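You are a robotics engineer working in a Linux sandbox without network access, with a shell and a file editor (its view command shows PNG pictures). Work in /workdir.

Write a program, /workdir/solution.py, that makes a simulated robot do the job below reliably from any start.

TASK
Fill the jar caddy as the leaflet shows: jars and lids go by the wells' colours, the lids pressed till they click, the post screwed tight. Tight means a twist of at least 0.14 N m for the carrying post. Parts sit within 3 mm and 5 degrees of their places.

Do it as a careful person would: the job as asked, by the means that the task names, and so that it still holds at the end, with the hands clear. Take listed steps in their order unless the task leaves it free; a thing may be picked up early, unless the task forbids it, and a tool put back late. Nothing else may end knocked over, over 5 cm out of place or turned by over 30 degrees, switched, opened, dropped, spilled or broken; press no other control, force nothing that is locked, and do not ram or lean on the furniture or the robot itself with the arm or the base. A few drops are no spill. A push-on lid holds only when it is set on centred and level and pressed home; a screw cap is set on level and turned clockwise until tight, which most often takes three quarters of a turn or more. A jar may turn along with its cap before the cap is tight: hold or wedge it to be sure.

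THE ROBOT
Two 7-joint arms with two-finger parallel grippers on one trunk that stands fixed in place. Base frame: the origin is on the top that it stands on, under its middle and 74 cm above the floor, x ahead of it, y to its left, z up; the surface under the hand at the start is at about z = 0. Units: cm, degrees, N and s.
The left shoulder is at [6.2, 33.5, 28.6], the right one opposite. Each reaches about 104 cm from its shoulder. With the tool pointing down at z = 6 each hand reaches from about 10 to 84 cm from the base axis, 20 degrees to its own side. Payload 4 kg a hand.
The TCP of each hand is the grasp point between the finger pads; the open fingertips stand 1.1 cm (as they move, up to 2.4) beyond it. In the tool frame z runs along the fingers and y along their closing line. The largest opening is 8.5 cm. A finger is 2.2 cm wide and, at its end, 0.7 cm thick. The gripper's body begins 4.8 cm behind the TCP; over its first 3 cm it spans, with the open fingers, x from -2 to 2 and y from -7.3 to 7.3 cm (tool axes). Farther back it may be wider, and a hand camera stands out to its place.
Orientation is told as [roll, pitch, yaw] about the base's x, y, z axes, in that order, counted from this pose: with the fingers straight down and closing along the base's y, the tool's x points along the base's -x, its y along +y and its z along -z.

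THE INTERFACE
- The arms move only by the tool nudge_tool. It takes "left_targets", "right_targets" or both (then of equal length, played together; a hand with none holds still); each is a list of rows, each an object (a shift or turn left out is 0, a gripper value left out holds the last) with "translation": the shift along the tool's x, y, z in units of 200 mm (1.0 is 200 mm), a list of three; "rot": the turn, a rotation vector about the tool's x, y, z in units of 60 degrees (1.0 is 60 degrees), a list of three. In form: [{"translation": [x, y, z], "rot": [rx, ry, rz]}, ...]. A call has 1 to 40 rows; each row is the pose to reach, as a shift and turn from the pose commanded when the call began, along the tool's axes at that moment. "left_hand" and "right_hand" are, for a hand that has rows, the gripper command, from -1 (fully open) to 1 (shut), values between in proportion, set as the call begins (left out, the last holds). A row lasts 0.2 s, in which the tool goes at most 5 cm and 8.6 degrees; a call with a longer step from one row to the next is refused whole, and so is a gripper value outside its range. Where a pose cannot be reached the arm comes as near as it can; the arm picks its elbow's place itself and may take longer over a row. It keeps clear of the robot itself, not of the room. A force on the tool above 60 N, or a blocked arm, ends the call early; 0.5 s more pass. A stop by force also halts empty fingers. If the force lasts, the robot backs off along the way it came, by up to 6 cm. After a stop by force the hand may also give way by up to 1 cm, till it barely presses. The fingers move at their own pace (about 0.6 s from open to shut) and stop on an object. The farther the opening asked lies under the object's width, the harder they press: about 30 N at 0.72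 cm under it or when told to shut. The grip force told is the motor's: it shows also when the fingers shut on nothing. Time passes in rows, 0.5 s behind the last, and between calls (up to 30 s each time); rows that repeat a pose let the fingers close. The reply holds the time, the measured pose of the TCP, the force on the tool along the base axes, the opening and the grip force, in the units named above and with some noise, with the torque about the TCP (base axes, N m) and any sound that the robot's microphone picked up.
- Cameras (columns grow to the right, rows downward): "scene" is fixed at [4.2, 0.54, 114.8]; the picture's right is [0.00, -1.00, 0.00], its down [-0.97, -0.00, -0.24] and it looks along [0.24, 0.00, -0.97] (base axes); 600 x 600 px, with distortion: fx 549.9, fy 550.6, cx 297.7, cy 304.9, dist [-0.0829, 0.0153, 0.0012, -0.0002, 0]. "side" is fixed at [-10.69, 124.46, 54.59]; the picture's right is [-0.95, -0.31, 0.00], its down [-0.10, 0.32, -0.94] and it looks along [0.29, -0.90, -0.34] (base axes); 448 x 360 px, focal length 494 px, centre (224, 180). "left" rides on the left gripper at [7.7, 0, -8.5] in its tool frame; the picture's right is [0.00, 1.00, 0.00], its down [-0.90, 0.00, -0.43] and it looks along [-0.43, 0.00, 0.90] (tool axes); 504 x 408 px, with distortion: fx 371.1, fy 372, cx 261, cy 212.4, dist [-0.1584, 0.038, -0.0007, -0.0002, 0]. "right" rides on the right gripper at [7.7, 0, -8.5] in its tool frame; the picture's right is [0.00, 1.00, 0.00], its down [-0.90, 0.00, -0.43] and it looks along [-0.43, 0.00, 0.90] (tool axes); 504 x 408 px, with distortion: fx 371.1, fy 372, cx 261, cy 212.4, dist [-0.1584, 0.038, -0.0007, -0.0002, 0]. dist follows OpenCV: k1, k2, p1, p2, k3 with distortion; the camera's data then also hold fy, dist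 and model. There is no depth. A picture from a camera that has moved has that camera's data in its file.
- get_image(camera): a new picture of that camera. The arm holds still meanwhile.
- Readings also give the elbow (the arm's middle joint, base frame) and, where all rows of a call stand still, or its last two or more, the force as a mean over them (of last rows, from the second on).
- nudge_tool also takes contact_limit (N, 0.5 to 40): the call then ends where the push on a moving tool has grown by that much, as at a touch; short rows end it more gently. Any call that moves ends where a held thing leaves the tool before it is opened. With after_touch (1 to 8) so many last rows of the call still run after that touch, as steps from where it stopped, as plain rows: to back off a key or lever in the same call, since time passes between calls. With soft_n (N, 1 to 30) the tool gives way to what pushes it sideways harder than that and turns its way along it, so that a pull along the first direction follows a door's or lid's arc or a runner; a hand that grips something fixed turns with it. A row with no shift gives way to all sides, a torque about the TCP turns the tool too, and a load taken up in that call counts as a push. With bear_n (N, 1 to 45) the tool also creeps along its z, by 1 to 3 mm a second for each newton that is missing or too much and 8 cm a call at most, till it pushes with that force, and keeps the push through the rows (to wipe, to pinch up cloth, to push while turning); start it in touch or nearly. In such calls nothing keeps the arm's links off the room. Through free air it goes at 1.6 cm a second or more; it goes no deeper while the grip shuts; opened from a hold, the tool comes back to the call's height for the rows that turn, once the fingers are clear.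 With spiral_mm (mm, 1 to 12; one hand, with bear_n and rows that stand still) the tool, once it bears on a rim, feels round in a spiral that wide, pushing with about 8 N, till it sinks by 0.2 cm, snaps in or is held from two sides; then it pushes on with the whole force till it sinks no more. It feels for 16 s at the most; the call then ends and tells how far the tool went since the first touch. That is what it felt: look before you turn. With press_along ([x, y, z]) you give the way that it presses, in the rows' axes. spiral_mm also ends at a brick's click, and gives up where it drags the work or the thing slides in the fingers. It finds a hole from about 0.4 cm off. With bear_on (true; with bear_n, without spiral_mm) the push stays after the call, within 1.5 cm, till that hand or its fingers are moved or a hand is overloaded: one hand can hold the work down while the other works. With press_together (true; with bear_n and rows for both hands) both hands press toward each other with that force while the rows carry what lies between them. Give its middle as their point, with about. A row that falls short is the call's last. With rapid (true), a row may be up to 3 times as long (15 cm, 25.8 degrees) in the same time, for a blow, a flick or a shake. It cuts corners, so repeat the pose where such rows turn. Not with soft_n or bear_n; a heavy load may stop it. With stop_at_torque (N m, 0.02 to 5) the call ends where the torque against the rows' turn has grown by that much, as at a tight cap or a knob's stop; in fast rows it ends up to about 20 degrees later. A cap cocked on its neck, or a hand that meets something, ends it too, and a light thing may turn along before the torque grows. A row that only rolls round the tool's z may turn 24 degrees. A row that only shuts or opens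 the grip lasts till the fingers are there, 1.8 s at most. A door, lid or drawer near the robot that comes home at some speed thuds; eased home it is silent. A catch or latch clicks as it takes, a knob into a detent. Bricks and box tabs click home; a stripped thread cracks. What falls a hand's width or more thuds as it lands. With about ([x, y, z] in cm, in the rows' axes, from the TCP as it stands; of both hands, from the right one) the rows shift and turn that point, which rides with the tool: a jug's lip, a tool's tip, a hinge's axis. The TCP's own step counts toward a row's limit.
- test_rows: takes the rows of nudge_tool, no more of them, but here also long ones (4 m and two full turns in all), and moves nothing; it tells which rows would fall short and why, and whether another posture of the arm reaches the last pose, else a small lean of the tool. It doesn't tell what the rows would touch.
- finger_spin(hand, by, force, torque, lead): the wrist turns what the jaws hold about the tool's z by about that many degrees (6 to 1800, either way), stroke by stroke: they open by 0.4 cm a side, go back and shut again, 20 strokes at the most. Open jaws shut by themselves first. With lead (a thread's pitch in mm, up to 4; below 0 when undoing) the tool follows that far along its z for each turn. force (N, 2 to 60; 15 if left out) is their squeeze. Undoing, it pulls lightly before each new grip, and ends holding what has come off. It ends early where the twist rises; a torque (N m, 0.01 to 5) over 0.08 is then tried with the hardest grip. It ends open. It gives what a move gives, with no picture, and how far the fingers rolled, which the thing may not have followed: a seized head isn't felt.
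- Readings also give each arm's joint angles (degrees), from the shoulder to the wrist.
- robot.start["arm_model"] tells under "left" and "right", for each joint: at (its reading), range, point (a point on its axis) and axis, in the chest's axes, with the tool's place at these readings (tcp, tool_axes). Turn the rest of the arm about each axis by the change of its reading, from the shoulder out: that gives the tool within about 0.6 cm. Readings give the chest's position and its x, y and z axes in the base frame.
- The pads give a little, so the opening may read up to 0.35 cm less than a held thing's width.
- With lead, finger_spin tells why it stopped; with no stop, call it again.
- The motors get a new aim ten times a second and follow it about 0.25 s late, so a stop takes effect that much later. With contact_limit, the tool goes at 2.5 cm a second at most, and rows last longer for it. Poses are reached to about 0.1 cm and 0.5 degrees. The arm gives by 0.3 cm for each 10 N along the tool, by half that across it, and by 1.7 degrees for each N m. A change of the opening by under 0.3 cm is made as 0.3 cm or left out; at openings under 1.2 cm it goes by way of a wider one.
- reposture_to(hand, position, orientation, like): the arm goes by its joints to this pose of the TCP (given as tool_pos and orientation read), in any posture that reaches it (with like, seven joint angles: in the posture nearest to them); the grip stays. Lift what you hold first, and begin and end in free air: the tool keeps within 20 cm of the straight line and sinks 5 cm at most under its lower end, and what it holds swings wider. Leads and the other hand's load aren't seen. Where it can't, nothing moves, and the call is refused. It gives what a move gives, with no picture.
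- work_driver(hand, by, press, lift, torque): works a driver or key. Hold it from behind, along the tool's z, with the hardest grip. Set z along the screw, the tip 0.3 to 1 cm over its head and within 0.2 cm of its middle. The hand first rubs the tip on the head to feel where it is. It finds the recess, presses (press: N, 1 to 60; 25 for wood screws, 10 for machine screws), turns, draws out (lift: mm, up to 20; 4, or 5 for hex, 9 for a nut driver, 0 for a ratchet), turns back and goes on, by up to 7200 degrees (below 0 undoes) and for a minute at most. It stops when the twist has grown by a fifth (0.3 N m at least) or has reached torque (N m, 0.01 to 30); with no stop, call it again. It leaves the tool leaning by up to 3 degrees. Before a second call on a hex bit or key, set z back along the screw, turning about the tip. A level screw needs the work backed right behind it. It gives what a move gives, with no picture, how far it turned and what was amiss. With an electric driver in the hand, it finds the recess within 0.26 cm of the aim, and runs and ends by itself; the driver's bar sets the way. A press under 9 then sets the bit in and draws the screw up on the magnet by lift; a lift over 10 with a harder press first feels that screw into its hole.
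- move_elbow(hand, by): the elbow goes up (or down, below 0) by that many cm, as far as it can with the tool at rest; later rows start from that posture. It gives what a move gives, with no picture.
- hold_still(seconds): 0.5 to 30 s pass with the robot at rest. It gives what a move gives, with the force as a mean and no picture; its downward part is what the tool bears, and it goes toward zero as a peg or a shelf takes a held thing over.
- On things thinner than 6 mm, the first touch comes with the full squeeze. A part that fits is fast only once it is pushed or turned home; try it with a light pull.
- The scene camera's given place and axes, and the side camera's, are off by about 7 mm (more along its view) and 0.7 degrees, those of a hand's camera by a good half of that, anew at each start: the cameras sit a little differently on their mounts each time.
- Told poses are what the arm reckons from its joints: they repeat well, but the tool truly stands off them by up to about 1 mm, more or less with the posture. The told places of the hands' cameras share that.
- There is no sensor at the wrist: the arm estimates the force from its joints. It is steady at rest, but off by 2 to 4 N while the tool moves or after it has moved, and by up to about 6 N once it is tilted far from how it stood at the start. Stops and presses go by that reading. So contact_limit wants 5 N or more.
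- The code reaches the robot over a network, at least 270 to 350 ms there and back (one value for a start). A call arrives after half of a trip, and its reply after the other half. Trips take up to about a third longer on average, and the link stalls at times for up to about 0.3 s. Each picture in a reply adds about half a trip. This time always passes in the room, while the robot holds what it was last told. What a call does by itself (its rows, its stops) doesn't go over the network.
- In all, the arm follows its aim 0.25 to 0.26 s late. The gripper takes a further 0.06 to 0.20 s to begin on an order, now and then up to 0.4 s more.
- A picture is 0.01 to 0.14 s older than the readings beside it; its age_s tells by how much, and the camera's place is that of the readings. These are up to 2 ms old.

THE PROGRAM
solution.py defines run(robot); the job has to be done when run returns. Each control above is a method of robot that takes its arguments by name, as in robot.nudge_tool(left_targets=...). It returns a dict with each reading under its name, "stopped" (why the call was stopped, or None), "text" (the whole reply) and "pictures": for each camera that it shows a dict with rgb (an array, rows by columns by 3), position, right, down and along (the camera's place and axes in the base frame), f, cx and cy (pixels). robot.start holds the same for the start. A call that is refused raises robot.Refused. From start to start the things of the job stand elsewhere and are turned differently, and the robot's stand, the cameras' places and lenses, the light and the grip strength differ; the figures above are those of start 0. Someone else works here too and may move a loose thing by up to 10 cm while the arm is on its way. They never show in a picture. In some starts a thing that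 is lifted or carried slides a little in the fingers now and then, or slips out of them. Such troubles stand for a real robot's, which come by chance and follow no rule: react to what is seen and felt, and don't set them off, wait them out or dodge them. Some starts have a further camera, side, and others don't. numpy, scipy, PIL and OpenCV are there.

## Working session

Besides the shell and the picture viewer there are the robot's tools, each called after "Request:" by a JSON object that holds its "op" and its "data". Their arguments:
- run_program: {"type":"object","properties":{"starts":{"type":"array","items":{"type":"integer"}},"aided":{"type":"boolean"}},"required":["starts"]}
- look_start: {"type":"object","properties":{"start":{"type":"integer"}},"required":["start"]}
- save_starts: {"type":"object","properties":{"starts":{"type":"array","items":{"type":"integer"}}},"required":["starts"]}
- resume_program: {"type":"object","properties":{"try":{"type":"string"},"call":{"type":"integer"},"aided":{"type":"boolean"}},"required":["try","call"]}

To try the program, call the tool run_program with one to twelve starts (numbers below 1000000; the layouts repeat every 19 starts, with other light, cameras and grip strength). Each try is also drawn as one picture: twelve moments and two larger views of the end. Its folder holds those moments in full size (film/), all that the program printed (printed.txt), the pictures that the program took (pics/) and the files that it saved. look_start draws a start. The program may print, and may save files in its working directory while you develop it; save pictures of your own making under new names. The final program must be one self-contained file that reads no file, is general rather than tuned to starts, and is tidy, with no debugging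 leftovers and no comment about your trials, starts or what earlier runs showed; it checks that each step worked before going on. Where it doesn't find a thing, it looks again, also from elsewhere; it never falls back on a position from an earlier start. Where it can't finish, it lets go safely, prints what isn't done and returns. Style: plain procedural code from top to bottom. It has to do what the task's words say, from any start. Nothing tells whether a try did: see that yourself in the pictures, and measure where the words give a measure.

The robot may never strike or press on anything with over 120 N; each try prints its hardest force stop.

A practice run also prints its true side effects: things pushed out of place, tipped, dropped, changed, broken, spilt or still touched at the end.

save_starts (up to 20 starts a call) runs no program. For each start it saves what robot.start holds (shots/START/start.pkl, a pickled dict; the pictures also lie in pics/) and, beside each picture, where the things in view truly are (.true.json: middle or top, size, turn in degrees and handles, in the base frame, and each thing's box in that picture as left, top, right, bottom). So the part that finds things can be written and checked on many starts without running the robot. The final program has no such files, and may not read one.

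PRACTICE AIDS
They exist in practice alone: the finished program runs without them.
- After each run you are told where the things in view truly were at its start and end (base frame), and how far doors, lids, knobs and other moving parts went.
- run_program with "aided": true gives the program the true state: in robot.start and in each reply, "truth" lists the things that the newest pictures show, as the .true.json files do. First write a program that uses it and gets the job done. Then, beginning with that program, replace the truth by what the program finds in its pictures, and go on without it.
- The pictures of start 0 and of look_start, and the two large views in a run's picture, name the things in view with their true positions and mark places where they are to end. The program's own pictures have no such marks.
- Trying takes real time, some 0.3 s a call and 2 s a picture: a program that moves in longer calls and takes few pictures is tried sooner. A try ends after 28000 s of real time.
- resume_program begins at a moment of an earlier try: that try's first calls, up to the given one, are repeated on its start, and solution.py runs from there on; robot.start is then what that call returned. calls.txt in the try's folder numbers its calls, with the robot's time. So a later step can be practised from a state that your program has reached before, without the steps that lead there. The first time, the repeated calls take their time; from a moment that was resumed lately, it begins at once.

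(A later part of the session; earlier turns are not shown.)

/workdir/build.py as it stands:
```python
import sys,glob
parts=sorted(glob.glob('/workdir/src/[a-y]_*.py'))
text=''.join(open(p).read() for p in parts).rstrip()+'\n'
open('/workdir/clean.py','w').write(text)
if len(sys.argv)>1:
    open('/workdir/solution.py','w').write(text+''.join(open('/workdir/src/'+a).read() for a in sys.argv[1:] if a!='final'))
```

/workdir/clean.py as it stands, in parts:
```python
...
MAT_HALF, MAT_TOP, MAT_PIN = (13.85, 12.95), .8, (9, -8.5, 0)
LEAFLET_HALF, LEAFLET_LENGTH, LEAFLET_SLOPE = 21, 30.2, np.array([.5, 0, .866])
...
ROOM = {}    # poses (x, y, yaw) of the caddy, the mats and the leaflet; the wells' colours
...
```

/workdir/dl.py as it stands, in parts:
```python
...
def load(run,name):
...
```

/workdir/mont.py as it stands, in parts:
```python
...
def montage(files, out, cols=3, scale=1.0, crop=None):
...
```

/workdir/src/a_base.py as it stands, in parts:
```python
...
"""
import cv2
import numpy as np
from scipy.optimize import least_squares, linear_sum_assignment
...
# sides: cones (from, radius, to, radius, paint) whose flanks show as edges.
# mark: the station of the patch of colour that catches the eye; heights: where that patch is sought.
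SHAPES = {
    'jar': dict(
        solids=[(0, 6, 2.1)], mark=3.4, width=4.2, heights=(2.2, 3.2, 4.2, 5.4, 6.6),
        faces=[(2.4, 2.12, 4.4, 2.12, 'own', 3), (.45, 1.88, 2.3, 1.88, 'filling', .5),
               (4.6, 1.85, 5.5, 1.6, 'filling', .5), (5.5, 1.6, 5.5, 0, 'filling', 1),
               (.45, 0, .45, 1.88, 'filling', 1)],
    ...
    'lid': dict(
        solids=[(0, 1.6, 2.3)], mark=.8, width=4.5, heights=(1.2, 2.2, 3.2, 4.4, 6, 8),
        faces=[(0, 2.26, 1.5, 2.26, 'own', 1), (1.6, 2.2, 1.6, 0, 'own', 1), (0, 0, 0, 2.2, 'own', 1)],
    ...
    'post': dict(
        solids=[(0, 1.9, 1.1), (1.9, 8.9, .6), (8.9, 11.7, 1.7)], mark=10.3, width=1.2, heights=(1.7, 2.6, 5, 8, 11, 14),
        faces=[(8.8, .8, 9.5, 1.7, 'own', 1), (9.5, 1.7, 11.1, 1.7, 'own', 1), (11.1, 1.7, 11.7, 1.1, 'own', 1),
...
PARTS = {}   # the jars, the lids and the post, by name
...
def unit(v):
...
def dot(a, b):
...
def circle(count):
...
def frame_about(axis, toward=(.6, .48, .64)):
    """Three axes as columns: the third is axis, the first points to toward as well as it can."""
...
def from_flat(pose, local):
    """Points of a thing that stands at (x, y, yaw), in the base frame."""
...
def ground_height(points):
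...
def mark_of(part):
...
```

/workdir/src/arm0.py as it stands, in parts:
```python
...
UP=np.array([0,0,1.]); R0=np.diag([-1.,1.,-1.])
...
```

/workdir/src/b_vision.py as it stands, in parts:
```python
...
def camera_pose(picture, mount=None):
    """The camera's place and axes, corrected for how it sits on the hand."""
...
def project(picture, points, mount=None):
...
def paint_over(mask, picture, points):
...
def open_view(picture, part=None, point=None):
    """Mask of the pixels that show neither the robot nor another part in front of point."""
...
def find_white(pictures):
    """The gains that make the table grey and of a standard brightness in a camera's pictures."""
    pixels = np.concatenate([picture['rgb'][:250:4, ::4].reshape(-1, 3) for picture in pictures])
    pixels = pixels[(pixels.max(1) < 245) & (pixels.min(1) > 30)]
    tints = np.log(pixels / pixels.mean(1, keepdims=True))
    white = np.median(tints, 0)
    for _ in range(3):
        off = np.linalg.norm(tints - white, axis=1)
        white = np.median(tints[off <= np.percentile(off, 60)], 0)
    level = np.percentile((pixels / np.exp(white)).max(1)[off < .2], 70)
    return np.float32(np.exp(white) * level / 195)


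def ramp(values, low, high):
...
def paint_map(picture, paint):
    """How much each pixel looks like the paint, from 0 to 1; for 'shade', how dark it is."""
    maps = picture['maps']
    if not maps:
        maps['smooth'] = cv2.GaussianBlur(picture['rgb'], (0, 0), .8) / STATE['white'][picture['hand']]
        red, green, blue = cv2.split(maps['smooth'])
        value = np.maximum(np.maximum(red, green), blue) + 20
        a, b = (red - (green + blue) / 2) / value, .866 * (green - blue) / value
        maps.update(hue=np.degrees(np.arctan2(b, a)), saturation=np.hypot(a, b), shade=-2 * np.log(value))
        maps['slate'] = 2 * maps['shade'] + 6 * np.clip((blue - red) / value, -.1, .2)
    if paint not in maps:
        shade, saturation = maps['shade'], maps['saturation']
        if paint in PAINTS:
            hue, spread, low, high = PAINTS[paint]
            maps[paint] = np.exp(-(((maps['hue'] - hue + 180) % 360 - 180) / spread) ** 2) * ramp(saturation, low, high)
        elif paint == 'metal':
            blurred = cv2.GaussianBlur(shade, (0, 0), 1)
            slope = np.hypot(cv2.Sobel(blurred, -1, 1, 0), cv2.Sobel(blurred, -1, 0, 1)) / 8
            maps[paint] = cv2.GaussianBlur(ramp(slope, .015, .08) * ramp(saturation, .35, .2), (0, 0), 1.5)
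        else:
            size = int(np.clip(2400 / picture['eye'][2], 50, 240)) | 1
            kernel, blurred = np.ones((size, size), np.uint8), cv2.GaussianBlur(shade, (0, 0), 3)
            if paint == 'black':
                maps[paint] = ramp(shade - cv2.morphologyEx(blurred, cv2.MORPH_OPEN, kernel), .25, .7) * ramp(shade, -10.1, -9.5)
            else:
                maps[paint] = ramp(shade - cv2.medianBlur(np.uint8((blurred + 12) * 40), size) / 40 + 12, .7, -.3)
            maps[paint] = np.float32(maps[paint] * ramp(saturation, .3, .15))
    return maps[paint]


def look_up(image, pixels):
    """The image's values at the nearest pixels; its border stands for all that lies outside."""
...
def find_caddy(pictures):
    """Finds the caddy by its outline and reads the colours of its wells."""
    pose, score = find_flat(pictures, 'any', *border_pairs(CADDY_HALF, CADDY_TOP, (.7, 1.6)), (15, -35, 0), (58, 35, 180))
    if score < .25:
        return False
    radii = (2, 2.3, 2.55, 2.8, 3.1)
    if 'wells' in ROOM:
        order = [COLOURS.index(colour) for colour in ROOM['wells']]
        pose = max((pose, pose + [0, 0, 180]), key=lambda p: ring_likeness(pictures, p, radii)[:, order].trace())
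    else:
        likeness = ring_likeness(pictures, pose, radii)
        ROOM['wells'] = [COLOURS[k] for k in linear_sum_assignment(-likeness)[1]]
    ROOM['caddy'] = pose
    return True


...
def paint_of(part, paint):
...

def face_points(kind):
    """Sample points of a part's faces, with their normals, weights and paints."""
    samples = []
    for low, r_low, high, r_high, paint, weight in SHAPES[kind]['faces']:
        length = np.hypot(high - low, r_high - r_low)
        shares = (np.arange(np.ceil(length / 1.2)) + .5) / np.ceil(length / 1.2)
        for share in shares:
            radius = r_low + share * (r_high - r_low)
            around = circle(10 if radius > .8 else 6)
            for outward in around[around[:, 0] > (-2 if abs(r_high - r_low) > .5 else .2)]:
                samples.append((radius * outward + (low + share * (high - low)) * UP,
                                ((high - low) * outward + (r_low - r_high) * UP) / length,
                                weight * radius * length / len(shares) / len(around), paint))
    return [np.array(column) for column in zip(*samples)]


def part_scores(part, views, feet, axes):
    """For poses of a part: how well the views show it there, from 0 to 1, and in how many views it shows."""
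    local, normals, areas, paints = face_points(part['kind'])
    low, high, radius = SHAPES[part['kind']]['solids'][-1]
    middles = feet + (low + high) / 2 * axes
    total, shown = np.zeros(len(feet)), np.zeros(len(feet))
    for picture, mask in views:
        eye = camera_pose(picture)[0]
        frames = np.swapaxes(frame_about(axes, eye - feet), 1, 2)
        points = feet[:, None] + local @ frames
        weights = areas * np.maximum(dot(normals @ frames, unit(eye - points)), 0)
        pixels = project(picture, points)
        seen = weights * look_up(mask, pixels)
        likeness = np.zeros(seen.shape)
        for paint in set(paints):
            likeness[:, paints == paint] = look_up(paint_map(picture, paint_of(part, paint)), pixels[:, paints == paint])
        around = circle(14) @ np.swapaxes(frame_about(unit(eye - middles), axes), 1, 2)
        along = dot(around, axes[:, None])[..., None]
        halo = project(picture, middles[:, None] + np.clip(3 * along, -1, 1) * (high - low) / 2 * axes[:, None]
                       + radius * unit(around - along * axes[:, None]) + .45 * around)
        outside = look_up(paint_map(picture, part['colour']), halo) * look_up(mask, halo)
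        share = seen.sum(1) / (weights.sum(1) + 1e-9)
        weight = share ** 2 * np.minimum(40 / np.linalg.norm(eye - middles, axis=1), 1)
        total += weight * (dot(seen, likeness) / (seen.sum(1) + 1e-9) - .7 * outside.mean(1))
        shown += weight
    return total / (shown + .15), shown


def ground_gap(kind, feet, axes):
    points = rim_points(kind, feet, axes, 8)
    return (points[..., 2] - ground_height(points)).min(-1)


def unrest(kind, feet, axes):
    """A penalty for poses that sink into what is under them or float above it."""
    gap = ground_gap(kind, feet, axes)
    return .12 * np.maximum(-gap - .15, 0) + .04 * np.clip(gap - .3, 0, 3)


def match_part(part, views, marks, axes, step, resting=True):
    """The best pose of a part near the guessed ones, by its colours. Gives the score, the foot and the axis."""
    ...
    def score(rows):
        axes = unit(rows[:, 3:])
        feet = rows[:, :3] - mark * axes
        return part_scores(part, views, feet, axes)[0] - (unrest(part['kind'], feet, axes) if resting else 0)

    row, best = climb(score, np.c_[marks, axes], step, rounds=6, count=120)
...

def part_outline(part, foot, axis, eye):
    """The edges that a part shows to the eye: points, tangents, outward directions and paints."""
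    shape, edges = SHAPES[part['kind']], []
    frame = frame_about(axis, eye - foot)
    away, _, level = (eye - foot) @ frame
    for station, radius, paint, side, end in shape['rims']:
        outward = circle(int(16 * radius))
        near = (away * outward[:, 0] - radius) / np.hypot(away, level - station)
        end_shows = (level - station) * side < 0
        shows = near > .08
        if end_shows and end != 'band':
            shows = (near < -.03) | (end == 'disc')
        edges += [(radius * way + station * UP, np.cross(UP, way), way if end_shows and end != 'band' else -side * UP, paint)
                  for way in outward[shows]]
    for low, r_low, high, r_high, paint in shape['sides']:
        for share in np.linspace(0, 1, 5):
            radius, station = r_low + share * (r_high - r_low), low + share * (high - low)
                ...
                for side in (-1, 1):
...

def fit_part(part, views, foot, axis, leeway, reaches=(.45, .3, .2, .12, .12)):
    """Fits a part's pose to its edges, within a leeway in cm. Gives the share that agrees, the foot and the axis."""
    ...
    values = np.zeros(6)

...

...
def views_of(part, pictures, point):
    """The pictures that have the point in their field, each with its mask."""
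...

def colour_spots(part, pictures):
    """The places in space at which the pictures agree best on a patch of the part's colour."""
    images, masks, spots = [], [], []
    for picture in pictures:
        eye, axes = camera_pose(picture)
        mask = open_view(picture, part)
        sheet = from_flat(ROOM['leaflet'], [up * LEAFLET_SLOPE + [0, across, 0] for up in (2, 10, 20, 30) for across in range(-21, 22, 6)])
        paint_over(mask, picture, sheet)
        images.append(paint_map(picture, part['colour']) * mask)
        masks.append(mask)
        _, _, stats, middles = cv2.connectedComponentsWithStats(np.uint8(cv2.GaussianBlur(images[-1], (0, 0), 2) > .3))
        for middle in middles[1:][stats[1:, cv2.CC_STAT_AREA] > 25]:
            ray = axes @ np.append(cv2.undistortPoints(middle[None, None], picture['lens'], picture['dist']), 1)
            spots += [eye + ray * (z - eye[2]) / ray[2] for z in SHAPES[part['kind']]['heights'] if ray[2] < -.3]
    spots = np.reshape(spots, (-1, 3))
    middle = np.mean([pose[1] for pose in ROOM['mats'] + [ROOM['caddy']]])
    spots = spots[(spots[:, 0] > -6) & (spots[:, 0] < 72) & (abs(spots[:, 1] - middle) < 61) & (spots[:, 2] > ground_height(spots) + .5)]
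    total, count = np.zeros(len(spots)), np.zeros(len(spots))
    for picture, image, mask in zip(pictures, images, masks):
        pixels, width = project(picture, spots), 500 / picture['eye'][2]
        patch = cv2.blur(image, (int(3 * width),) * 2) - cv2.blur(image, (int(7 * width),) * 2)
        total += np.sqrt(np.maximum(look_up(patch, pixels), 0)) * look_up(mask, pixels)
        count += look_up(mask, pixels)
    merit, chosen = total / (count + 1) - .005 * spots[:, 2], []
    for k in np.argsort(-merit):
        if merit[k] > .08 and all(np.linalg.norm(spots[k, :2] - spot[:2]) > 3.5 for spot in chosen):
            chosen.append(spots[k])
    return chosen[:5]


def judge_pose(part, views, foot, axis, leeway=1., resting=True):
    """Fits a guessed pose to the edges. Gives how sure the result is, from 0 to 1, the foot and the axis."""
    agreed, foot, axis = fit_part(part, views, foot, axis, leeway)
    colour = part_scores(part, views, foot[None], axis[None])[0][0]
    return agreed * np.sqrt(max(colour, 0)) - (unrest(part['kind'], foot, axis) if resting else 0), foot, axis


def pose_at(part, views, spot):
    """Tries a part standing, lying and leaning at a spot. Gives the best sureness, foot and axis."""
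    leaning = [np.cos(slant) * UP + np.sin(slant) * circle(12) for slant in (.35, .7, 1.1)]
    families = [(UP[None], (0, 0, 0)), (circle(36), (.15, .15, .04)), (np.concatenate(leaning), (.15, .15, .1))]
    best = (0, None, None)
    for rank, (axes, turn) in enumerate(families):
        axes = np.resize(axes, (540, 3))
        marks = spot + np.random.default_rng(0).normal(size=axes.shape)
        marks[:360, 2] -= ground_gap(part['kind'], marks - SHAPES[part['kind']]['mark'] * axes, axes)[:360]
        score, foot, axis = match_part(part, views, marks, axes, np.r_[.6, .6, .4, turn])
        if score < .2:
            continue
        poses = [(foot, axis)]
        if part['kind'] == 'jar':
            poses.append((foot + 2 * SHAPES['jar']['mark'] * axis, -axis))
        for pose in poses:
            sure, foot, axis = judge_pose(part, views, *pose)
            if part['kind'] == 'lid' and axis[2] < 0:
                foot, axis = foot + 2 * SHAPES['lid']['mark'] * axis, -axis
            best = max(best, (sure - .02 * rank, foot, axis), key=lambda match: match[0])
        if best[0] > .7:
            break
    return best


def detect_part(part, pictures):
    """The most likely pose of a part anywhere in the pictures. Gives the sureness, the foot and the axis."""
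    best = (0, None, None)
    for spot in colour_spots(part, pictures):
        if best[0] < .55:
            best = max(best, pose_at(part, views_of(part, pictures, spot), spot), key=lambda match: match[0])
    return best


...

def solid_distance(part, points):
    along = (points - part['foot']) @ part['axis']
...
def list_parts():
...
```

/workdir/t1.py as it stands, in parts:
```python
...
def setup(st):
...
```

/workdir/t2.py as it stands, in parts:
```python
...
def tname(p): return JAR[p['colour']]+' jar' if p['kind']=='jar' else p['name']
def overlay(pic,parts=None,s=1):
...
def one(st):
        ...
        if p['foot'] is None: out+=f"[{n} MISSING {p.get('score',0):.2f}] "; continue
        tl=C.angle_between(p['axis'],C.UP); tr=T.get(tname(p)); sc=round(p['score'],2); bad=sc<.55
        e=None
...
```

```bash
cd /workdir; export OMP_NUM_THREADS=1 OPENBLAS_NUM_THREADS=1; cat > t5.py <<'E'
from t2 import *
def ready(st,known=True):
    L,P=setup(st); T={t['name']:t for p in L for t in p['truth']}
    room,mount=pickle.load(open('room.pkl','rb'))[st]; C.ROOM.update(room); C.STATE['mount']=mount; C.list_parts()
    for p in C.PARTS.values():
        t=T.get(tname(p))
        if t and known and t['tilt']<25: p.update(foot=np.array(t['centre'])-C.UP*C.SHAPES[p['kind']]['solids'][0][1]/2,axis=C.UP)
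    return [p for p in P if p['tag']=='s'],T
if __name__=='__main__':
  ims=[]
  for st,name in ((38,'orange jar'),(26,'orange jar'),(26,'black jar'),(27,'black jar'),(33,'black jar'),(31,'black jar')):
    S,T=ready(st); p=C.PARTS[name]; p['foot']=None; c=np.array(T[tname(p)]['centre'])
    sp=C.colour_spots(p,S); V=C.views_of(p,S,c)
    j=C.judge_pose(p,V,c-3*C.UP,C.UP); k=C.pose_at(p,V,c)
    print(st,name,c,'spots',np.array(sp).round().tolist(),'region',C.part_scores(p,V,(c-3*C.UP)[None],C.UP[None]),'judge',round(j[0],2),'pose_at',round(k[0],2),k[1]+3*k[2]-c,k[2])
    row=[]
    for pic,m in V[:6]:
        u=np.clip(C.project(pic,c),50,[454,358]).astype(int); sl=np.s_[u[1]-50:u[1]+50,u[0]-50:u[0]+50]
        row+=[np.uint8(pic['rgb'][sl][:,:,::-1]),np.uint8(np.dstack([C.paint_map(pic,p['colour'])[sl]*255]*2+[np.maximum(C.paint_map(pic,p['colour'])[sl]*255,120*(1-m[sl]))]))]
    ims+=row+[np.zeros((100,100,3),np.uint8)]*(12-len(row))
  montage(ims,'v/a.png',12,1.4)
E
python t5.py
```

```text
38 orange jar [28.  18.7  3.8] spots [[37.0, -32.0, 2.0], [46.0, -1.0, 4.0], [44.0, -9.0, 2.0], [39.0, 1.0, 4.0], [37.0, -29.0, 7.0]] region (array([0.745]), array([2.867])) judge 0.73 pose_at 0.73 [-0.047 -0.037 -0.035] [-0.017  0.027  0.999]
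26 orange jar [27.4 20.8  3.8] spots [[36.0, -33.0, 2.0], [35.0, -7.0, 5.0], [36.0, -29.0, 7.0], [43.0, -8.0, 2.0], [43.0, 6.0, 3.0]] region (array([0.686]), array([3.257])) judge 0.69 pose_at 0.69 [ 0.029  0.077 -0.009] [-0.024  0.01   1.   ]
26 black jar [42.7 23.1  3.8] spots [[41.0, 23.0, 2.0], [37.0, -36.0, 2.0], [31.0, 42.0, 2.0], [33.0, 23.0, 2.0], [34.0, 31.0, 2.0]] region (array([0.563]), array([4.231])) judge 0.56 pose_at 0.4 [-1.277 -0.257 -0.041] [-0.838  0.534  0.111]
27 black jar [42.1 11.4  2.1] spots [[41.0, 11.0, 2.0], [48.0, -36.0, 2.0], [44.0, 33.0, 2.0], [32.0, 39.0, 2.0], [48.0, -32.0, 4.0]] region (array([0.409]), array([3.617])) judge 0.24 pose_at 0.34 [-1.014  0.972  1.043] [0.743 0.551 0.381]
33 black jar [44.7 30.5  3.8] spots [[30.0, 36.0, 2.0], [40.0, 38.0, 2.0], [44.0, 30.0, 2.0], [32.0, 51.0, 2.0], [48.0, 48.0, 2.0]] region (array([0.581]), array([4.383])) judge 0.58 pose_at 0.35 [-0.421 -0.807  0.981] [ 0.115 -0.01  -0.993]
31 black jar [42.7 23.2  2.1] spots [[46.0, 24.0, 2.0], [37.0, 40.0, 2.0], [38.0, -23.0, 2.0], [45.0, -9.0, 7.0], [47.0, 10.0, 5.0]] region (array([0.288]), array([3.939])) judge 0.16 pose_at 0.35 [-2.157 -0.058  0.906] [0.046 0.065 0.997]
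```

View /workdir/v/a.png

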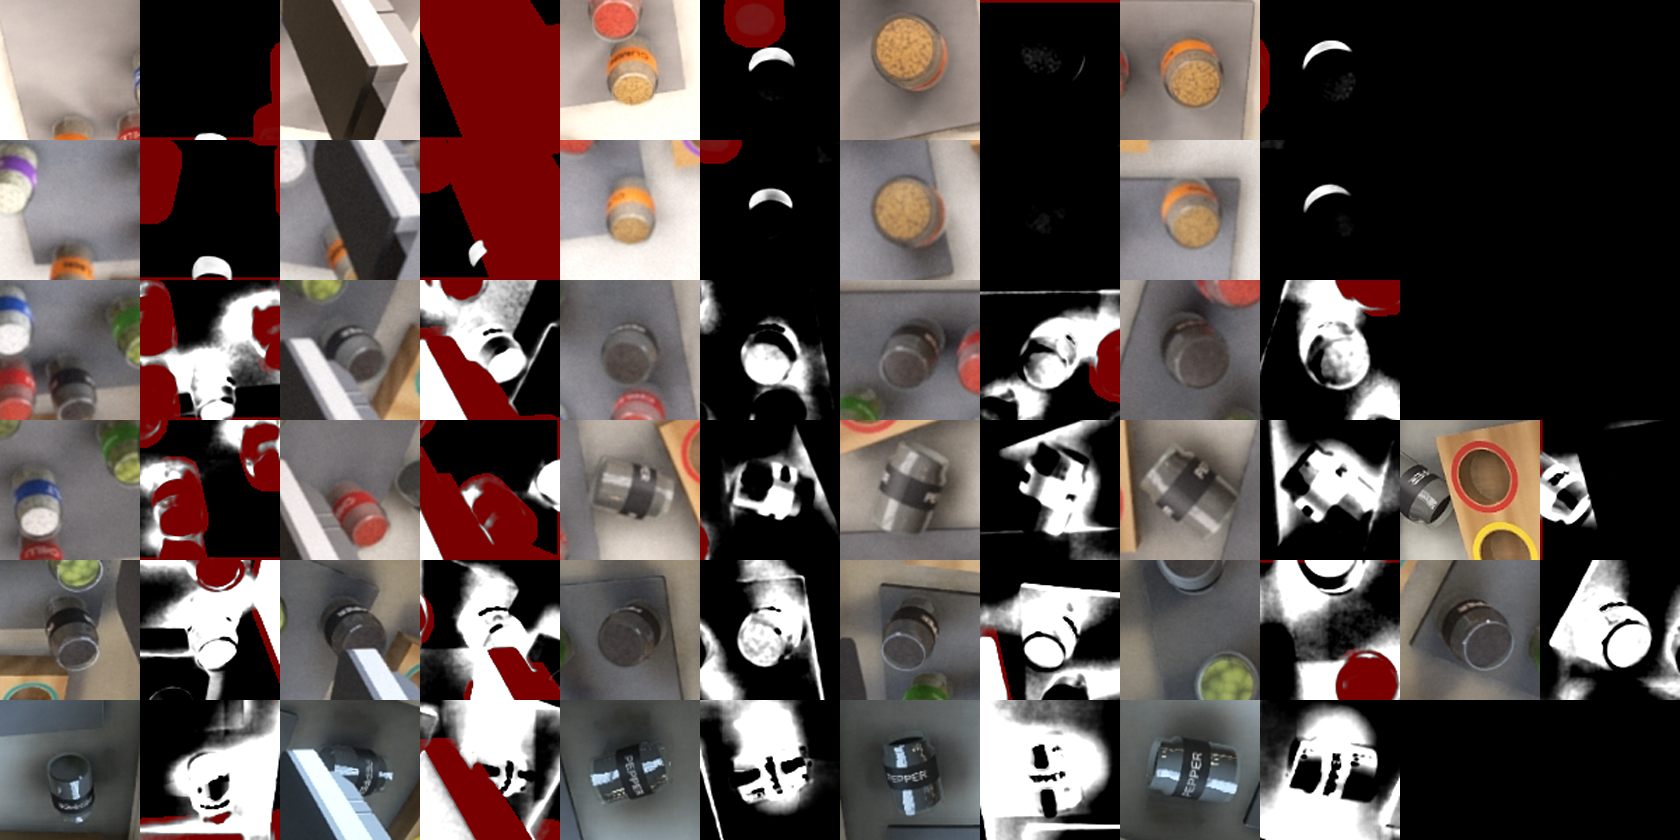

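```bash
cd /workdir; export OMP_NUM_THREADS=1 OPENBLAS_NUM_THREADS=1; python - <<'E'
s=open('src/b_vision.py').read()
a=s.index("def part_outline"); b=s.index("def fit_part")
s=s[:a]+'''def part_outline(part, foot, axis, eye):
    """The edges that a part shows to the eye: points, tangents, outward directions and paints."""
    frame = frame_about(axis, eye - foot)
    away, _, level = (eye - foot) @ frame
    points, tangents, outward, shows = (a[0] for a in outline_points(part['kind'], np.array([away]), np.array([level])))
    rays = points[:, None] + unit([away, 0, level] - points)[:, None] * np.arange(.5, 12, .4)[:, None]
    for low, r_low, high, r_high, _, _ in SHAPES[part['kind']]['faces']:
        if high > low:
            radii = np.interp(rays[..., 2], (low, high), (r_low, r_high), left=0, right=0)
            shows &= (np.hypot(rays[..., 0], rays[..., 1]) > radii - .06).all(1)
    paints = np.array([paint_of(part, paint) for paint in outline_table(part['kind'])[-1]])
    return tuple(a[shows] for a in (foot + points @ frame.T, tangents @ frame.T, outward @ frame.T, paints))


'''+s[b:]
a=s.index("def face_points")
s=s[:a]+'''@cache
def outline_table(kind):
    """Sample places on a part's rims and flanks: station, radius, direction, side of the body, kind of edge, paint."""
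    samples = [(station, radius, way, side, end, paint)
               for station, radius, paint, side, end in SHAPES[kind]['rims'] for way in circle(int(16 * radius))]
    samples += [(low + share * (high - low), r_low + share * (r_high - r_low), (0, side, 0), 0, 'flank', paint)
                for low, r_low, high, r_high, paint in SHAPES[kind]['sides']
                for side in (-1, 1) for share in np.linspace(0, 1, 5)]
    return [np.array(column) for column in zip(*samples)]


def outline_points(kind, away, level, step=1):
    """For eyes at (away, 0, level) in a part's axes: its edges' points, tangents, outward directions, and which show."""
    stations, radii, ways, sides, ends, _ = (column[::step] for column in outline_table(kind))
    away, rise, flank = away[:, None], level[:, None] - stations, ends == 'flank'
    ways = unit(ways + (flank * radii / np.sqrt(np.maximum(away ** 2 - radii ** 2, .1)))[..., None] * [1, 0, 0])
    near = (away * ways[..., 0] - radii) / np.hypot(away, rise)
    end_shows = (rise * sides < 0) & (ends != 'band')
    shows = np.where(end_shows, (near < -.03) | (ends == 'disc'), near > .08)
    shows = np.where(flank, (away > 1.3 * radii) & (away > .25 * abs(rise)), shows)
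    tangents = np.where(flank[:, None], UP, ways[..., [1, 0, 2]] * [-1, 1, 0])
    outward = np.where((flank | end_shows)[..., None], ways, -sides[:, None] * UP)
    return radii[:, None] * ways + stations[:, None] * UP, tangents, outward, shows


@cache
'''+s[a:]
a=s.index("def part_scores"); b=s.index("def ground_gap")
s=s[:a]+'''def part_scores(part, views, feet, axes):
    """For poses of a part: how well the views show its colours there, and how well its outline."""
    local, normals, areas, paints = face_points(part['kind'])
    totals, shown = 0, .15
    for picture, mask in views:
        eye = camera_pose(picture)[0]
        frames = np.swapaxes(frame_about(axes, eye - feet), 1, 2)
        away, _, level = dot(frames, (eye - feet)[:, None]).T
        weights = areas * np.maximum(dot(normals, unit(np.c_[away, 0 * away, level][:, None] - local)), 0)
        pixels = project(picture, feet[:, None] + local @ frames)
        seen = weights * look_up(mask, pixels)
        likeness = np.zeros(seen.shape)
        for paint in set(paints):
            likeness[:, paints == paint] = look_up(paint_map(picture, paint_of(part, paint)), pixels[:, paints == paint])
        points, tangents, _, shows = outline_points(part['kind'], away, level, 3)
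        pixels, ahead = (project(picture, feet[:, None] + p @ frames) for p in (points, points + .01 * tangents))
        shows = shows * look_up(mask, pixels)
        crisp = -(look_up(paint_map(picture, 'edges'), pixels) * (unit(ahead - pixels) @ [1, -1j]) ** 2).real
        weight = (seen.sum(1) / (weights.sum(1) + 1e-9)) ** 2 * np.minimum(40 / np.hypot(away, level), 1)
        totals += weight * np.array([dot(seen, likeness) / (seen.sum(1) + 1e-9), dot(shows, crisp) / (shows.sum(1) + 1)])
        shown += weight
    return np.maximum(totals / shown, 0) if views else np.zeros((2, len(feet)))


'''+s[b:]
s=s.replace("""        return part_scores(part, views, feet, axes)[0] - (unrest(part['kind'], feet, axes) if resting else 0)
""","""        colour, outline = part_scores(part, views, feet, axes)
        return np.sqrt(colour) * (.3 + outline) - (unrest(part['kind'], feet, axes) if resting else 0)
""")
s=s.replace("colour = part_scores(part, views, foot[None], axis[None])[0][0]\n    return agreed * np.sqrt(max(colour, 0))","colour = part_scores(part, views, foot[None], axis[None])[0, 0]\n    return agreed * np.sqrt(colour)")
s=s.replace("""        elif paint == 'metal':
""","""        elif paint == 'edges':
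            logs = 2 * np.log(maps['smooth'] + 20)
            slopes = (cv2.Sobel(logs, -1, 1, 0) + 1j * cv2.Sobel(logs, -1, 0, 1)) / 8
            doubled = (slopes ** 2).sum(-1) / ((abs(slopes) ** 2).sum(-1) + .006)
            maps[paint] = cv2.GaussianBlur(doubled.real, (0, 0), 1.5) + 1j * cv2.GaussianBlur(doubled.imag, (0, 0), 1.5)
        elif paint == 'metal':
""")
s=s.replace("""from 0 to 1; for 'shade', how dark it is.\"\"\"""","""from 0 to 1; for 'shade' and 'slate', how dark or like a mat
    it is; for 'edges', a complex number with twice the angle of the slope there.\"\"\"""")
open('src/b_vision.py','w').write(s)
s=open('src/a_base.py').read()
s=s.replace('import cv2\n','from functools import cache\n\nimport cv2\n')
open('src/a_base.py','w').write(s)
E
python build.py; sed -i "s/C.part_scores(p,V,(c-3\*C.UP)\[None\],C.UP\[None\])/C.part_scores(p,V,(c-3*C.UP)[None],C.UP[None]).T/" t5.py; time python t5.py
```

```text
38 orange jar [28.  18.7  3.8] spots [[37.0, -32.0, 2.0], [46.0, -1.0, 4.0], [44.0, -9.0, 2.0], [39.0, 1.0, 4.0], [37.0, -29.0, 7.0]] region [[0.744 0.543]] judge 0.73 pose_at 0.73 [-0.048 -0.039 -0.031] [-0.016  0.026  1.   ]
26 orange jar [27.4 20.8  3.8] spots [[36.0, -33.0, 2.0], [35.0, -7.0, 5.0], [36.0, -29.0, 7.0], [43.0, -8.0, 2.0], [43.0, 6.0, 3.0]] region [[0.685 0.524]] judge 0.69 pose_at 0.7 [ 0.033  0.076 -0.009] [-0.027  0.011  1.   ]
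26 black jar [42.7 23.1  3.8] spots [[41.0, 23.0, 2.0], [37.0, -36.0, 2.0], [31.0, 42.0, 2.0], [33.0, 23.0, 2.0], [34.0, 31.0, 2.0]] region [[0.776 0.412]] judge 0.65 pose_at 0.66 [0.023 0.148 0.158] [-0.004  0.016  1.   ]
27 black jar [42.1 11.4  2.1] spots [[41.0, 11.0, 2.0], [48.0, -36.0, 2.0], [44.0, 33.0, 2.0], [32.0, 39.0, 2.0], [48.0, -32.0, 4.0]] region [[0.626 0.07 ]] judge 0.31 pose_at 0.7 [ 0.078 -0.042 -0.014] [-0.444 -0.896  0.004]
33 black jar [44.7 30.5  3.8] spots [[30.0, 36.0, 2.0], [40.0, 38.0, 2.0], [44.0, 30.0, 2.0], [32.0, 51.0, 2.0], [48.0, 48.0, 2.0]] region [[0.862 0.439]] judge 0.69 pose_at 0.7 [-0.129  0.002  0.066] [-0.013 -0.003  1.   ]
31 black jar [42.7 23.2  2.1] spots [[46.0, 24.0, 2.0], [37.0, 40.0, 2.0], [38.0, -23.0, 2.0], [45.0, -9.0, 7.0], [47.0, 10.0, 5.0]] region [[0.713 0.06 ]] judge 0.34 pose_at 0.73 [-0.06   0.044 -0.003] [ 0.103 -0.995 -0.004]
real	0m8.247s
user	0m8.070s
sys	0m0.212s
```

```bash
cd /workdir; export OMP_NUM_THREADS=1 OPENBLAS_NUM_THREADS=1; python - <<'E'
s=open('src/b_vision.py').read()
s=s.replace("""        patch = cv2.blur(image, (int(3 * width),) * 2) - cv2.blur(image, (int(7 * width),) * 2)
""","""        patch = cv2.blur(image, (int(3 * width),) * 2) - cv2.blur(image, (int(7 * width),) * 2)
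        patch *= cv2.blur(abs(paint_map(picture, 'edges')) * mask, (int(5 * width),) * 2)
""")
s=s.replace("""    merit, chosen = total / (count + 1) - .005 * spots[:, 2], []
""","""    merit, chosen = total / (count + 1) / (1 + .02 * spots[:, 2] + (ground_height(spots) > MAT_TOP)), []
""").replace("merit[k] > .08 and","merit[k] > .025 and").replace("return chosen[:5]","return chosen[:8]")
s=s.replace("        if score < .2:\n","        if score < .25:\n")
open('src/b_vision.py','w').write(s)
E
python build.py; time python t2.py
```

```text
38 16s [post 0.52 eNone tilt 88/None] 
20 16s [post 0.53 eNone tilt 84/None] 
21 29s [purple jar 0.66 e[ 0.  -0.  -0.4] tilt 1/0] [orange lid 0.35 eNone tilt 4/None] [post 0.48 eNone tilt 86/None] 
22 28s [black jar 0.48 e[-11.  -38.7   0.2] tilt 168/0] [black lid 0.6 e[11.2 38.8  3.2] tilt 4/0] [post 0.53 eNone tilt 90/None] 
23 20s [yellow jar 0.54 e[-0. -0. -0.] tilt 1/0] 
24 22s [post 0.45 eNone tilt 87/None] 
25 14s [post 0.5 eNone tilt 78/None] 
26 16s 
27 28s [black jar 0.4 e[-0.6  0.9 -0.2] tilt 88/90] 
28 12s 
48 15s [post 0.5 eNone tilt 83/None] 
30 26s [black jar 0.44 e[-0.8 -1.2  0.6] tilt 168/0] [black lid 0.67 e[14.7 43.9  3.2] tilt 2/0] 
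31 48s [yellow jar 0.53 e[0.1 0.1 0. ] tilt 0/0] [teal jar 0.54 e[-0.   0.1 -0. ] tilt 1/0] [black jar 0.37 e[ 3.7 -0.6  1. ] tilt 178/90] [post 0.54 eNone tilt 89/None] 
32 9s 
33 15s 
34 23s [post 0.47 eNone tilt 89/None] 
35 15s [post 0.51 eNone tilt 84/None] 
36 11s 
37 11s 
[0.011 0.003 0.013 1.726 0.   ] [0.081 0.096 0.209 4.159 0.   ]
[-0.011  0.008 -0.004  0.697  1.   ] [0.137 0.126 0.143 1.701 1.   ]
real	3m11.697s
user	6m9.377s
sys	0m3.600s
```

```bash
cd /workdir; export OMP_NUM_THREADS=1 OPENBLAS_NUM_THREADS=1; python - <<'E'
s=open('src/b_vision.py').read()
a=s.index("def judge_pose"); b=s.index("def solid_distance")
s=s[:a]+'''def judge_pose(part, views, foot, axis, leeway=1., resting=True):
    """Fits a guessed pose to the edges. Gives how sure the result is (1 for a plain sight), the foot and the axis."""
    agreed, foot, axis = fit_part(part, views, foot, axis, leeway)
    sure = agreed * np.sqrt(part_scores(part, views, foot[None], axis[None])[0, 0])
    return (sure - resting * unrest(part['kind'], foot, axis)) / SHAPES[part['kind']]['plain'], foot, axis


def pose_at(part, views, spot, spread=1.):
    """Tries a part standing, lying and leaning near a spot. Gives the best sureness, foot and axis."""
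    leaning = [np.cos(slant) * UP + np.sin(slant) * circle(12) for slant in (.35, .7, 1.1)]
    families = [(UP[None], 300, (0, 0, 0)), (circle(36), 900, (.15, .15, .04)), (np.vstack(leaning), 600, (.15, .15, .1))]
    mark, best = SHAPES[part['kind']]['mark'], (0, None, None)
    for rank, (axes, count, turn) in enumerate(families):
        axes = np.resize(axes, (int(count * spread ** 3), 3))
        marks = spot + np.random.default_rng(0).normal(size=axes.shape) * [spread, spread, .7]
        marks[:, 2] -= ground_gap(part['kind'], marks - mark * axes, axes) * (np.arange(len(axes)) % 5 > 0)
        score, foot, axis = match_part(part, views, marks, axes, np.r_[.6, .6, .4, turn])
        if score < .25:
            continue
        poses = [(foot, axis), (foot + 2 * mark * axis, -axis)]
        for pose in poses[:2 if part['kind'] == 'jar' else 1]:
            sure, foot, axis = judge_pose(part, views, *pose)
            if part['kind'] == 'lid' and axis[2] < 0:
                foot, axis = foot + 2 * mark * axis, -axis
            best = max(best, (sure - .03 * rank, foot, axis), key=lambda match: match[0])
        if best[0] > .9:
            break
    return best


def detect_part(part, pictures, spread):
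    """The most likely pose of a part anywhere in the pictures. Gives the sureness, the foot and the axis."""
    best = (0, None, None)
    for spot in colour_spots(part, pictures):
        if best[0] < .8:
            best = max(best, pose_at(part, views_of(part, pictures, spot), spot, spread), key=lambda match: match[0])
    return best


def find_parts(pictures):
    """Looks in the pictures for all parts whose place isn't known; the plain ones claim their places first."""
    for needed, spread in ((.7, 1), (.42, 1.8)):
        for part in sorted(PARTS.values(), key=lambda part: ('lid', 'post', 'jar').index(part['kind'])):
            if part['foot'] is None:
                sure, foot, axis = detect_part(part, pictures, spread)
                part['score'] = sure
                if sure > needed:
                    part.update(foot=foot, axis=axis)


'''+s[b:]
s=s.replace(".04 * np.clip(gap - .3, 0, 3)",".09 * np.clip(gap - .3, 0, 3)")
open('src/b_vision.py','w').write(s)
s=open('src/a_base.py').read()
s=s.replace("mark=3.4, width=4.2,","plain=.75, mark=3.4, width=4.2,").replace("mark=.8, width=4.5,","plain=.9, mark=.8, width=4.5,").replace("mark=10.3, width=1.2,","plain=.58, mark=10.3, width=1.2,")
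s=s.replace("where that patch is sought.","where that patch is sought.\n# plain: the match that a part in plain sight reaches.")
open('src/a_base.py','w').write(s)
E
python build.py; sed -i 's/bad=sc<.55/bad=sc<.75/' t2.py; time python t2.py
```

```text
38 10s 
20 14s 
21 40s [red lid 0.96 e[ 0.2 -0.1  0.3] tilt 13/0] [orange lid MISSING 0.40] [purple lid 0.72 e[ 0.  -0.2  0.3] tilt 16/0] 
22 8s 
23 17s [yellow jar 0.72 e[ 0. -0. -0.] tilt 1/0] 
24 7s 
25 8s 
26 8s 
27 37s [black jar 0.53 e[-1.2  1.   0. ] tilt 87/90] 
28 16s 
48 15s 
30 15s 
31 47s [yellow jar 0.71 e[0.1 0.1 0. ] tilt 0/0] [teal jar 0.71 e[-0.   0.1  0. ] tilt 2/0] [black jar 0.53 e[ -2.7 -45.3   2. ] tilt 166/90] 
32 9s 
33 9s 
34 10s 
35 10s 
36 10s 
37 11s 
[0.011 0.001 0.013 1.669 0.   ] [0.075 0.09  0.209 4.385 0.   ]
[-0.01   0.008 -0.003  0.754  1.   ] [0.131 0.118 0.119 1.671 1.   ]
real	2m35.631s
user	5m0.267s
sys	0m3.350s
```

```bash
cd /workdir; export OMP_NUM_THREADS=1 OPENBLAS_NUM_THREADS=1; cat > t6.py <<'E'
from t5 import *
for st in (27,31):
    S,T=ready(st); p=C.PARTS['black jar']; p['foot']=None; c=np.array(T[tname(p)]['centre'])
    sp=C.colour_spots(p,S); V=C.views_of(p,S,c); print(np.array(sp).round(1).tolist())
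    k=C.pose_at(p,V,c); print('true',k,C.part_scores(p,V,k[1][None],k[2][None]).T)
    for d in (-1.2,-.8,-.4,.4,.8,1.2): print(d,C.part_scores(p,V,np.array([k[1]+d*k[2],k[1]+d*np.cross(k[2],C.UP)]),np.array([k[2]]*2)).T.ravel())
    s=min(sp,key=lambda s:np.linalg.norm(s-c)); k=C.pose_at(p,V,s,1.8); print(s,k,C.part_scores(p,V,k[1][None],k[2][None]).T)
S,T=ready(21); ims=[]
for i in (9,12,14):
    ims+=[np.uint8(S[i]['rgb'][:,:,::-1]),np.uint8(np.dstack([C.paint_map(S[i],k)*255 for k in ('wood','yellow','orange')]))]
print(C.STATE['white'])
montage(ims[::2]+ims[1::2],'v/a.png',3,1)
E
python t6.py
```

```text
[[41.2, 11.0, 2.2], [47.6, -35.7, 2.2], [48.4, -32.3, 4.2], [41.3, -34.3, 2.2], [31.8, 39.3, 2.2], [25.1, 27.9, 2.2], [43.3, 8.1, 5.4], [49.7, -39.7, 3.2]]
true (np.float64(0.9212246671952614), array([43.508, 14.035,  2.054]), array([-0.444, -0.896,  0.011])) [[0.785 0.245]]
-1.2 [0.57  0.007 0.512 0.054]
-0.8 [0.531 0.    0.593 0.084]
-0.4 [0.635 0.    0.743 0.11 ]
0.4 [0.629 0.051 0.743 0.199]
0.8 [0.492 0.    0.742 0.149]
1.2 [0.595 0.    0.705 0.108]
[41.236 10.994  2.2  ] (np.float64(0.9314216929859228), array([43.505, 14.045,  2.069]), array([-0.443, -0.896,  0.006])) [[0.786 0.255]]
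[[46.4, 24.2, 2.2], [38.0, -23.6, 3.2], [37.0, 41.5, 2.2], [46.6, 10.2, 5.4], [28.1, 32.6, 2.2], [26.6, -16.6, 3.2], [17.5, 6.8, 2.2], [45.4, -9.4, 6.6]]
true (np.float64(0.9755458761483511), array([42.332, 26.23 ,  2.114]), array([ 0.103, -0.995, -0.006])) [[0.859 0.272]]
-1.2 [0.68  0.105 0.802 0.025]
-0.8 [0.603 0.057 0.851 0.06 ]
-0.4 [0.616 0.136 0.863 0.167]
0.4 [0.65  0.111 0.853 0.142]
0.8 [0.646 0.069 0.777 0.102]
1.2 [0.734 0.069 0.756 0.104]
[46.361 24.164  2.2  ] (np.float64(0.48273743699290955), array([46.237, 22.542,  6.12 ]), array([ 0.05 ,  0.037, -0.998])) [[0.9   0.107]]
{'left': array([0.979, 0.873, 0.754], dtype=float32), 'right': array([0.94 , 0.892, 0.8  ], dtype=float32)}
```

View /workdir/v/a.png

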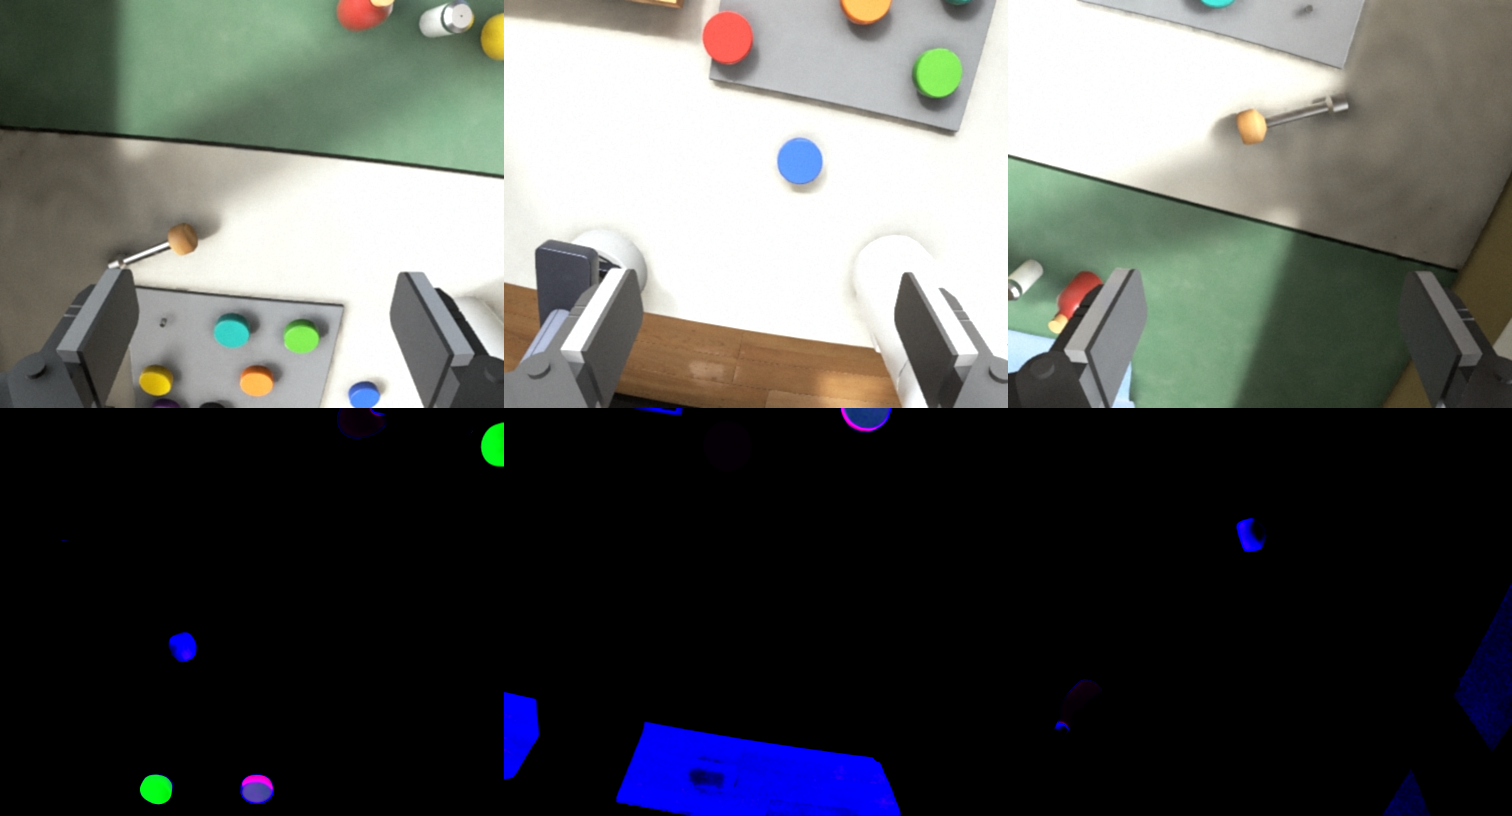

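```bash
cd /workdir; export OMP_NUM_THREADS=1 OPENBLAS_NUM_THREADS=1; python - <<'E'
s=open('src/b_vision.py').read()
a=s.index("def colour_spots"); b=s.index("def judge_pose")
s=s[:a]+'''def colour_spots(part, pictures):
    """The places over the table at which the pictures agree best on a crisp patch of the part's colour."""
    middle = np.mean([pose[1] for pose in ROOM['mats'] + [ROOM['caddy']]])
    spots = np.meshgrid(np.arange(-6, 72), middle + np.arange(-61, 62), SHAPES[part['kind']]['heights'])
    spots = np.stack(spots, -1).reshape(-1, 3)
    spots = spots[spots[:, 2] > ground_height(spots) + .5]
    sheet = [up * LEAFLET_SLOPE + [0, across, 0] for up in (2, 10, 20, 30) for across in range(-21, 22, 6)]
    total, count = np.zeros(len(spots)), np.zeros(len(spots))
    for picture in pictures:
        mask = open_view(picture, part)
        paint_over(mask, picture, from_flat(ROOM['leaflet'], sheet))
        image, width = paint_map(picture, part['colour']) * mask, 500 / picture['eye'][2]
        patch = cv2.blur(image, (int(3 * width),) * 2) - .7 * cv2.blur(image, (int(7 * width),) * 2)
        patch *= cv2.blur(abs(paint_map(picture, 'edges')) * mask, (int(4 * width),) * 2) ** 2
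        pixels = project(picture, spots)
        total += look_up(np.maximum(patch, 0) ** (1 / 3) * mask, pixels)
        count += look_up(mask, pixels)
    merit, chosen = total / (count + 1) / (1 + .02 * spots[:, 2] + .7 * (ground_height(spots) > MAT_TOP)), []
    while len(chosen) < 10 and merit.max() > .04:
        chosen.append(spots[merit.argmax()])
        merit[np.linalg.norm(spots[:, :2] - chosen[-1][:2], axis=1) < 2.5] = 0
    return chosen


'''+s[b:]
s=s.replace("""        maps.update(hue=np.degrees(np.arctan2(b, a)), saturation=np.hypot(a, b), shade=-2 * np.log(value))
""","""        glare = ramp(cv2.blur(picture['rgb'].max(-1), (3, 3)), 235, 252)
        maps.update(hue=np.degrees(np.arctan2(b, a)), saturation=np.hypot(a, b) * (1 + .25 * glare), shade=-2 * np.log(value))
""")
s=s.replace("""    pixels = pixels[(pixels.max(1) < 245) & (pixels.min(1) > 30)]
    tints = np.log(pixels / pixels.mean(1, keepdims=True))
""","""    usable = pixels[(pixels.max(1) < 250) & (pixels.min(1) > 30)]
    tints = np.log(usable / usable.mean(1, keepdims=True))
""").replace("""    level = np.percentile((pixels / np.exp(white)).max(1)[off < .2], 70)
    return np.float32(np.exp(white) * level / 195)
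""","""    levels = np.r_[usable[off < .2].mean(1), pixels[pixels.max(1) >= 250].mean(1)]
    return np.float32(np.exp(white) * np.percentile(levels, 70) / 192)
""")
open('src/b_vision.py','w').write(s)
E
python build.py; time python t2.py
```

```text
38 14s 
20 19s 
21 63s [purple jar 0.88 e[ 0.  -0.  -0.4] tilt 1/0] [orange lid 0.44 eNone tilt 3/None] [purple lid 0.7 e[ 0.  -0.2  0.3] tilt 9/0] 
22 15s 
23 21s 
24 12s 
25 12s 
26 15s 
27 14s 
28 14s 
48 14s 
30 50s [post 0.7 eNone tilt 95/None] 
31 52s [teal jar 0.72 e[-0.  0.  0.] tilt 1/0] 
32 13s 
33 16s 
34 16s 
35 19s 
36 13s 
37 13s 
[0.01  0.002 0.015 1.721 0.   ] [0.075 0.088 0.205 4.339 0.   ]
[-0.012  0.009 -0.005  0.678  1.   ] [0.122 0.115 0.113 1.539 1.   ]
real	3m27.523s
user	6m39.358s
sys	0m3.548s
```

```bash
cd /workdir; export OMP_NUM_THREADS=1 OPENBLAS_NUM_THREADS=1; cat > t6.py <<'E'
from t5 import *
ims=[]
for st,name in ((21,'orange lid'),(30,'post'),(21,'purple lid')):
    S,T=ready(st); p=C.PARTS[name]; p['foot']=None
    k=C.detect_part(p,S,1); print(st,name,k,C.STATE['white']); p.update(foot=k[1],axis=k[2]); c=C.mark_of(p)-(4*k[2] if name=='post' else 0); row=[]
    V=C.views_of(p,S,c); print(C.part_scores(p,V,k[1][None],k[2][None]).T)
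    for pic,m in V[:6]:
        u=np.clip(C.project(pic,c),70,[434,338]).astype(int); sl=np.s_[2*u[1]-140:2*u[1]+140,2*u[0]-140:2*u[0]+140]
        row+=[overlay(pic,[p],2)[sl]]
        if name=='orange lid': u=C.project(pic,p['foot']+[0,0,1.6]); print(C.look_up(pic['rgb'],u),[C.look_up(pic['maps'][k],u).round(2) for k in ('hue','saturation','orange')])
    ims+=row+[np.zeros((100,100,3),np.uint8)]*(6-len(row))
montage(ims,'v/a.png',6,1)
E
python t6.py
```

```text
21 orange lid (np.float64(0.44376179834353996), array([ 33.094, -22.255,   1.099]), array([0.058, 0.011, 0.998])) {'left': array([1.043, 0.93 , 0.805], dtype=float32), 'right': array([1.285, 1.22 , 1.095], dtype=float32)}
[[0.239 0.674]]
[255. 190.  87.] [np.float32(39.56), np.float32(0.6), np.float32(0.34)]
[53. 53. 50.] [np.float32(-149.44), np.float32(0.06), np.float32(0.0)]
[255. 218. 113.] [np.float32(48.77), np.float32(0.5), np.float32(0.05)]
[255. 205. 108.] [np.float32(42.55), np.float32(0.51), np.float32(0.2)]
[255. 193.  91.] [np.float32(39.78), np.float32(0.58), np.float32(0.33)]
[253. 207.  99.] [np.float32(45.96), np.float32(0.55), np.float32(0.09)]
30 post (np.float64(0.6722109344428693), array([39.224,  7.332,  4.234]), array([ 0.035, -0.995, -0.088])) {'left': array([0.997, 0.969, 0.941], dtype=float32), 'right': array([0.99 , 0.973, 0.927], dtype=float32)}
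[[0.562 0.185]]
21 purple lid (np.float64(0.7022171609730173), array([ 46.127, -14.024,   1.111]), array([-0.106,  0.12 ,  0.987])) {'left': array([1.043, 0.93 , 0.805], dtype=float32), 'right': array([1.285, 1.22 , 1.095], dtype=float32)}
[[0.894 0.555]]
```

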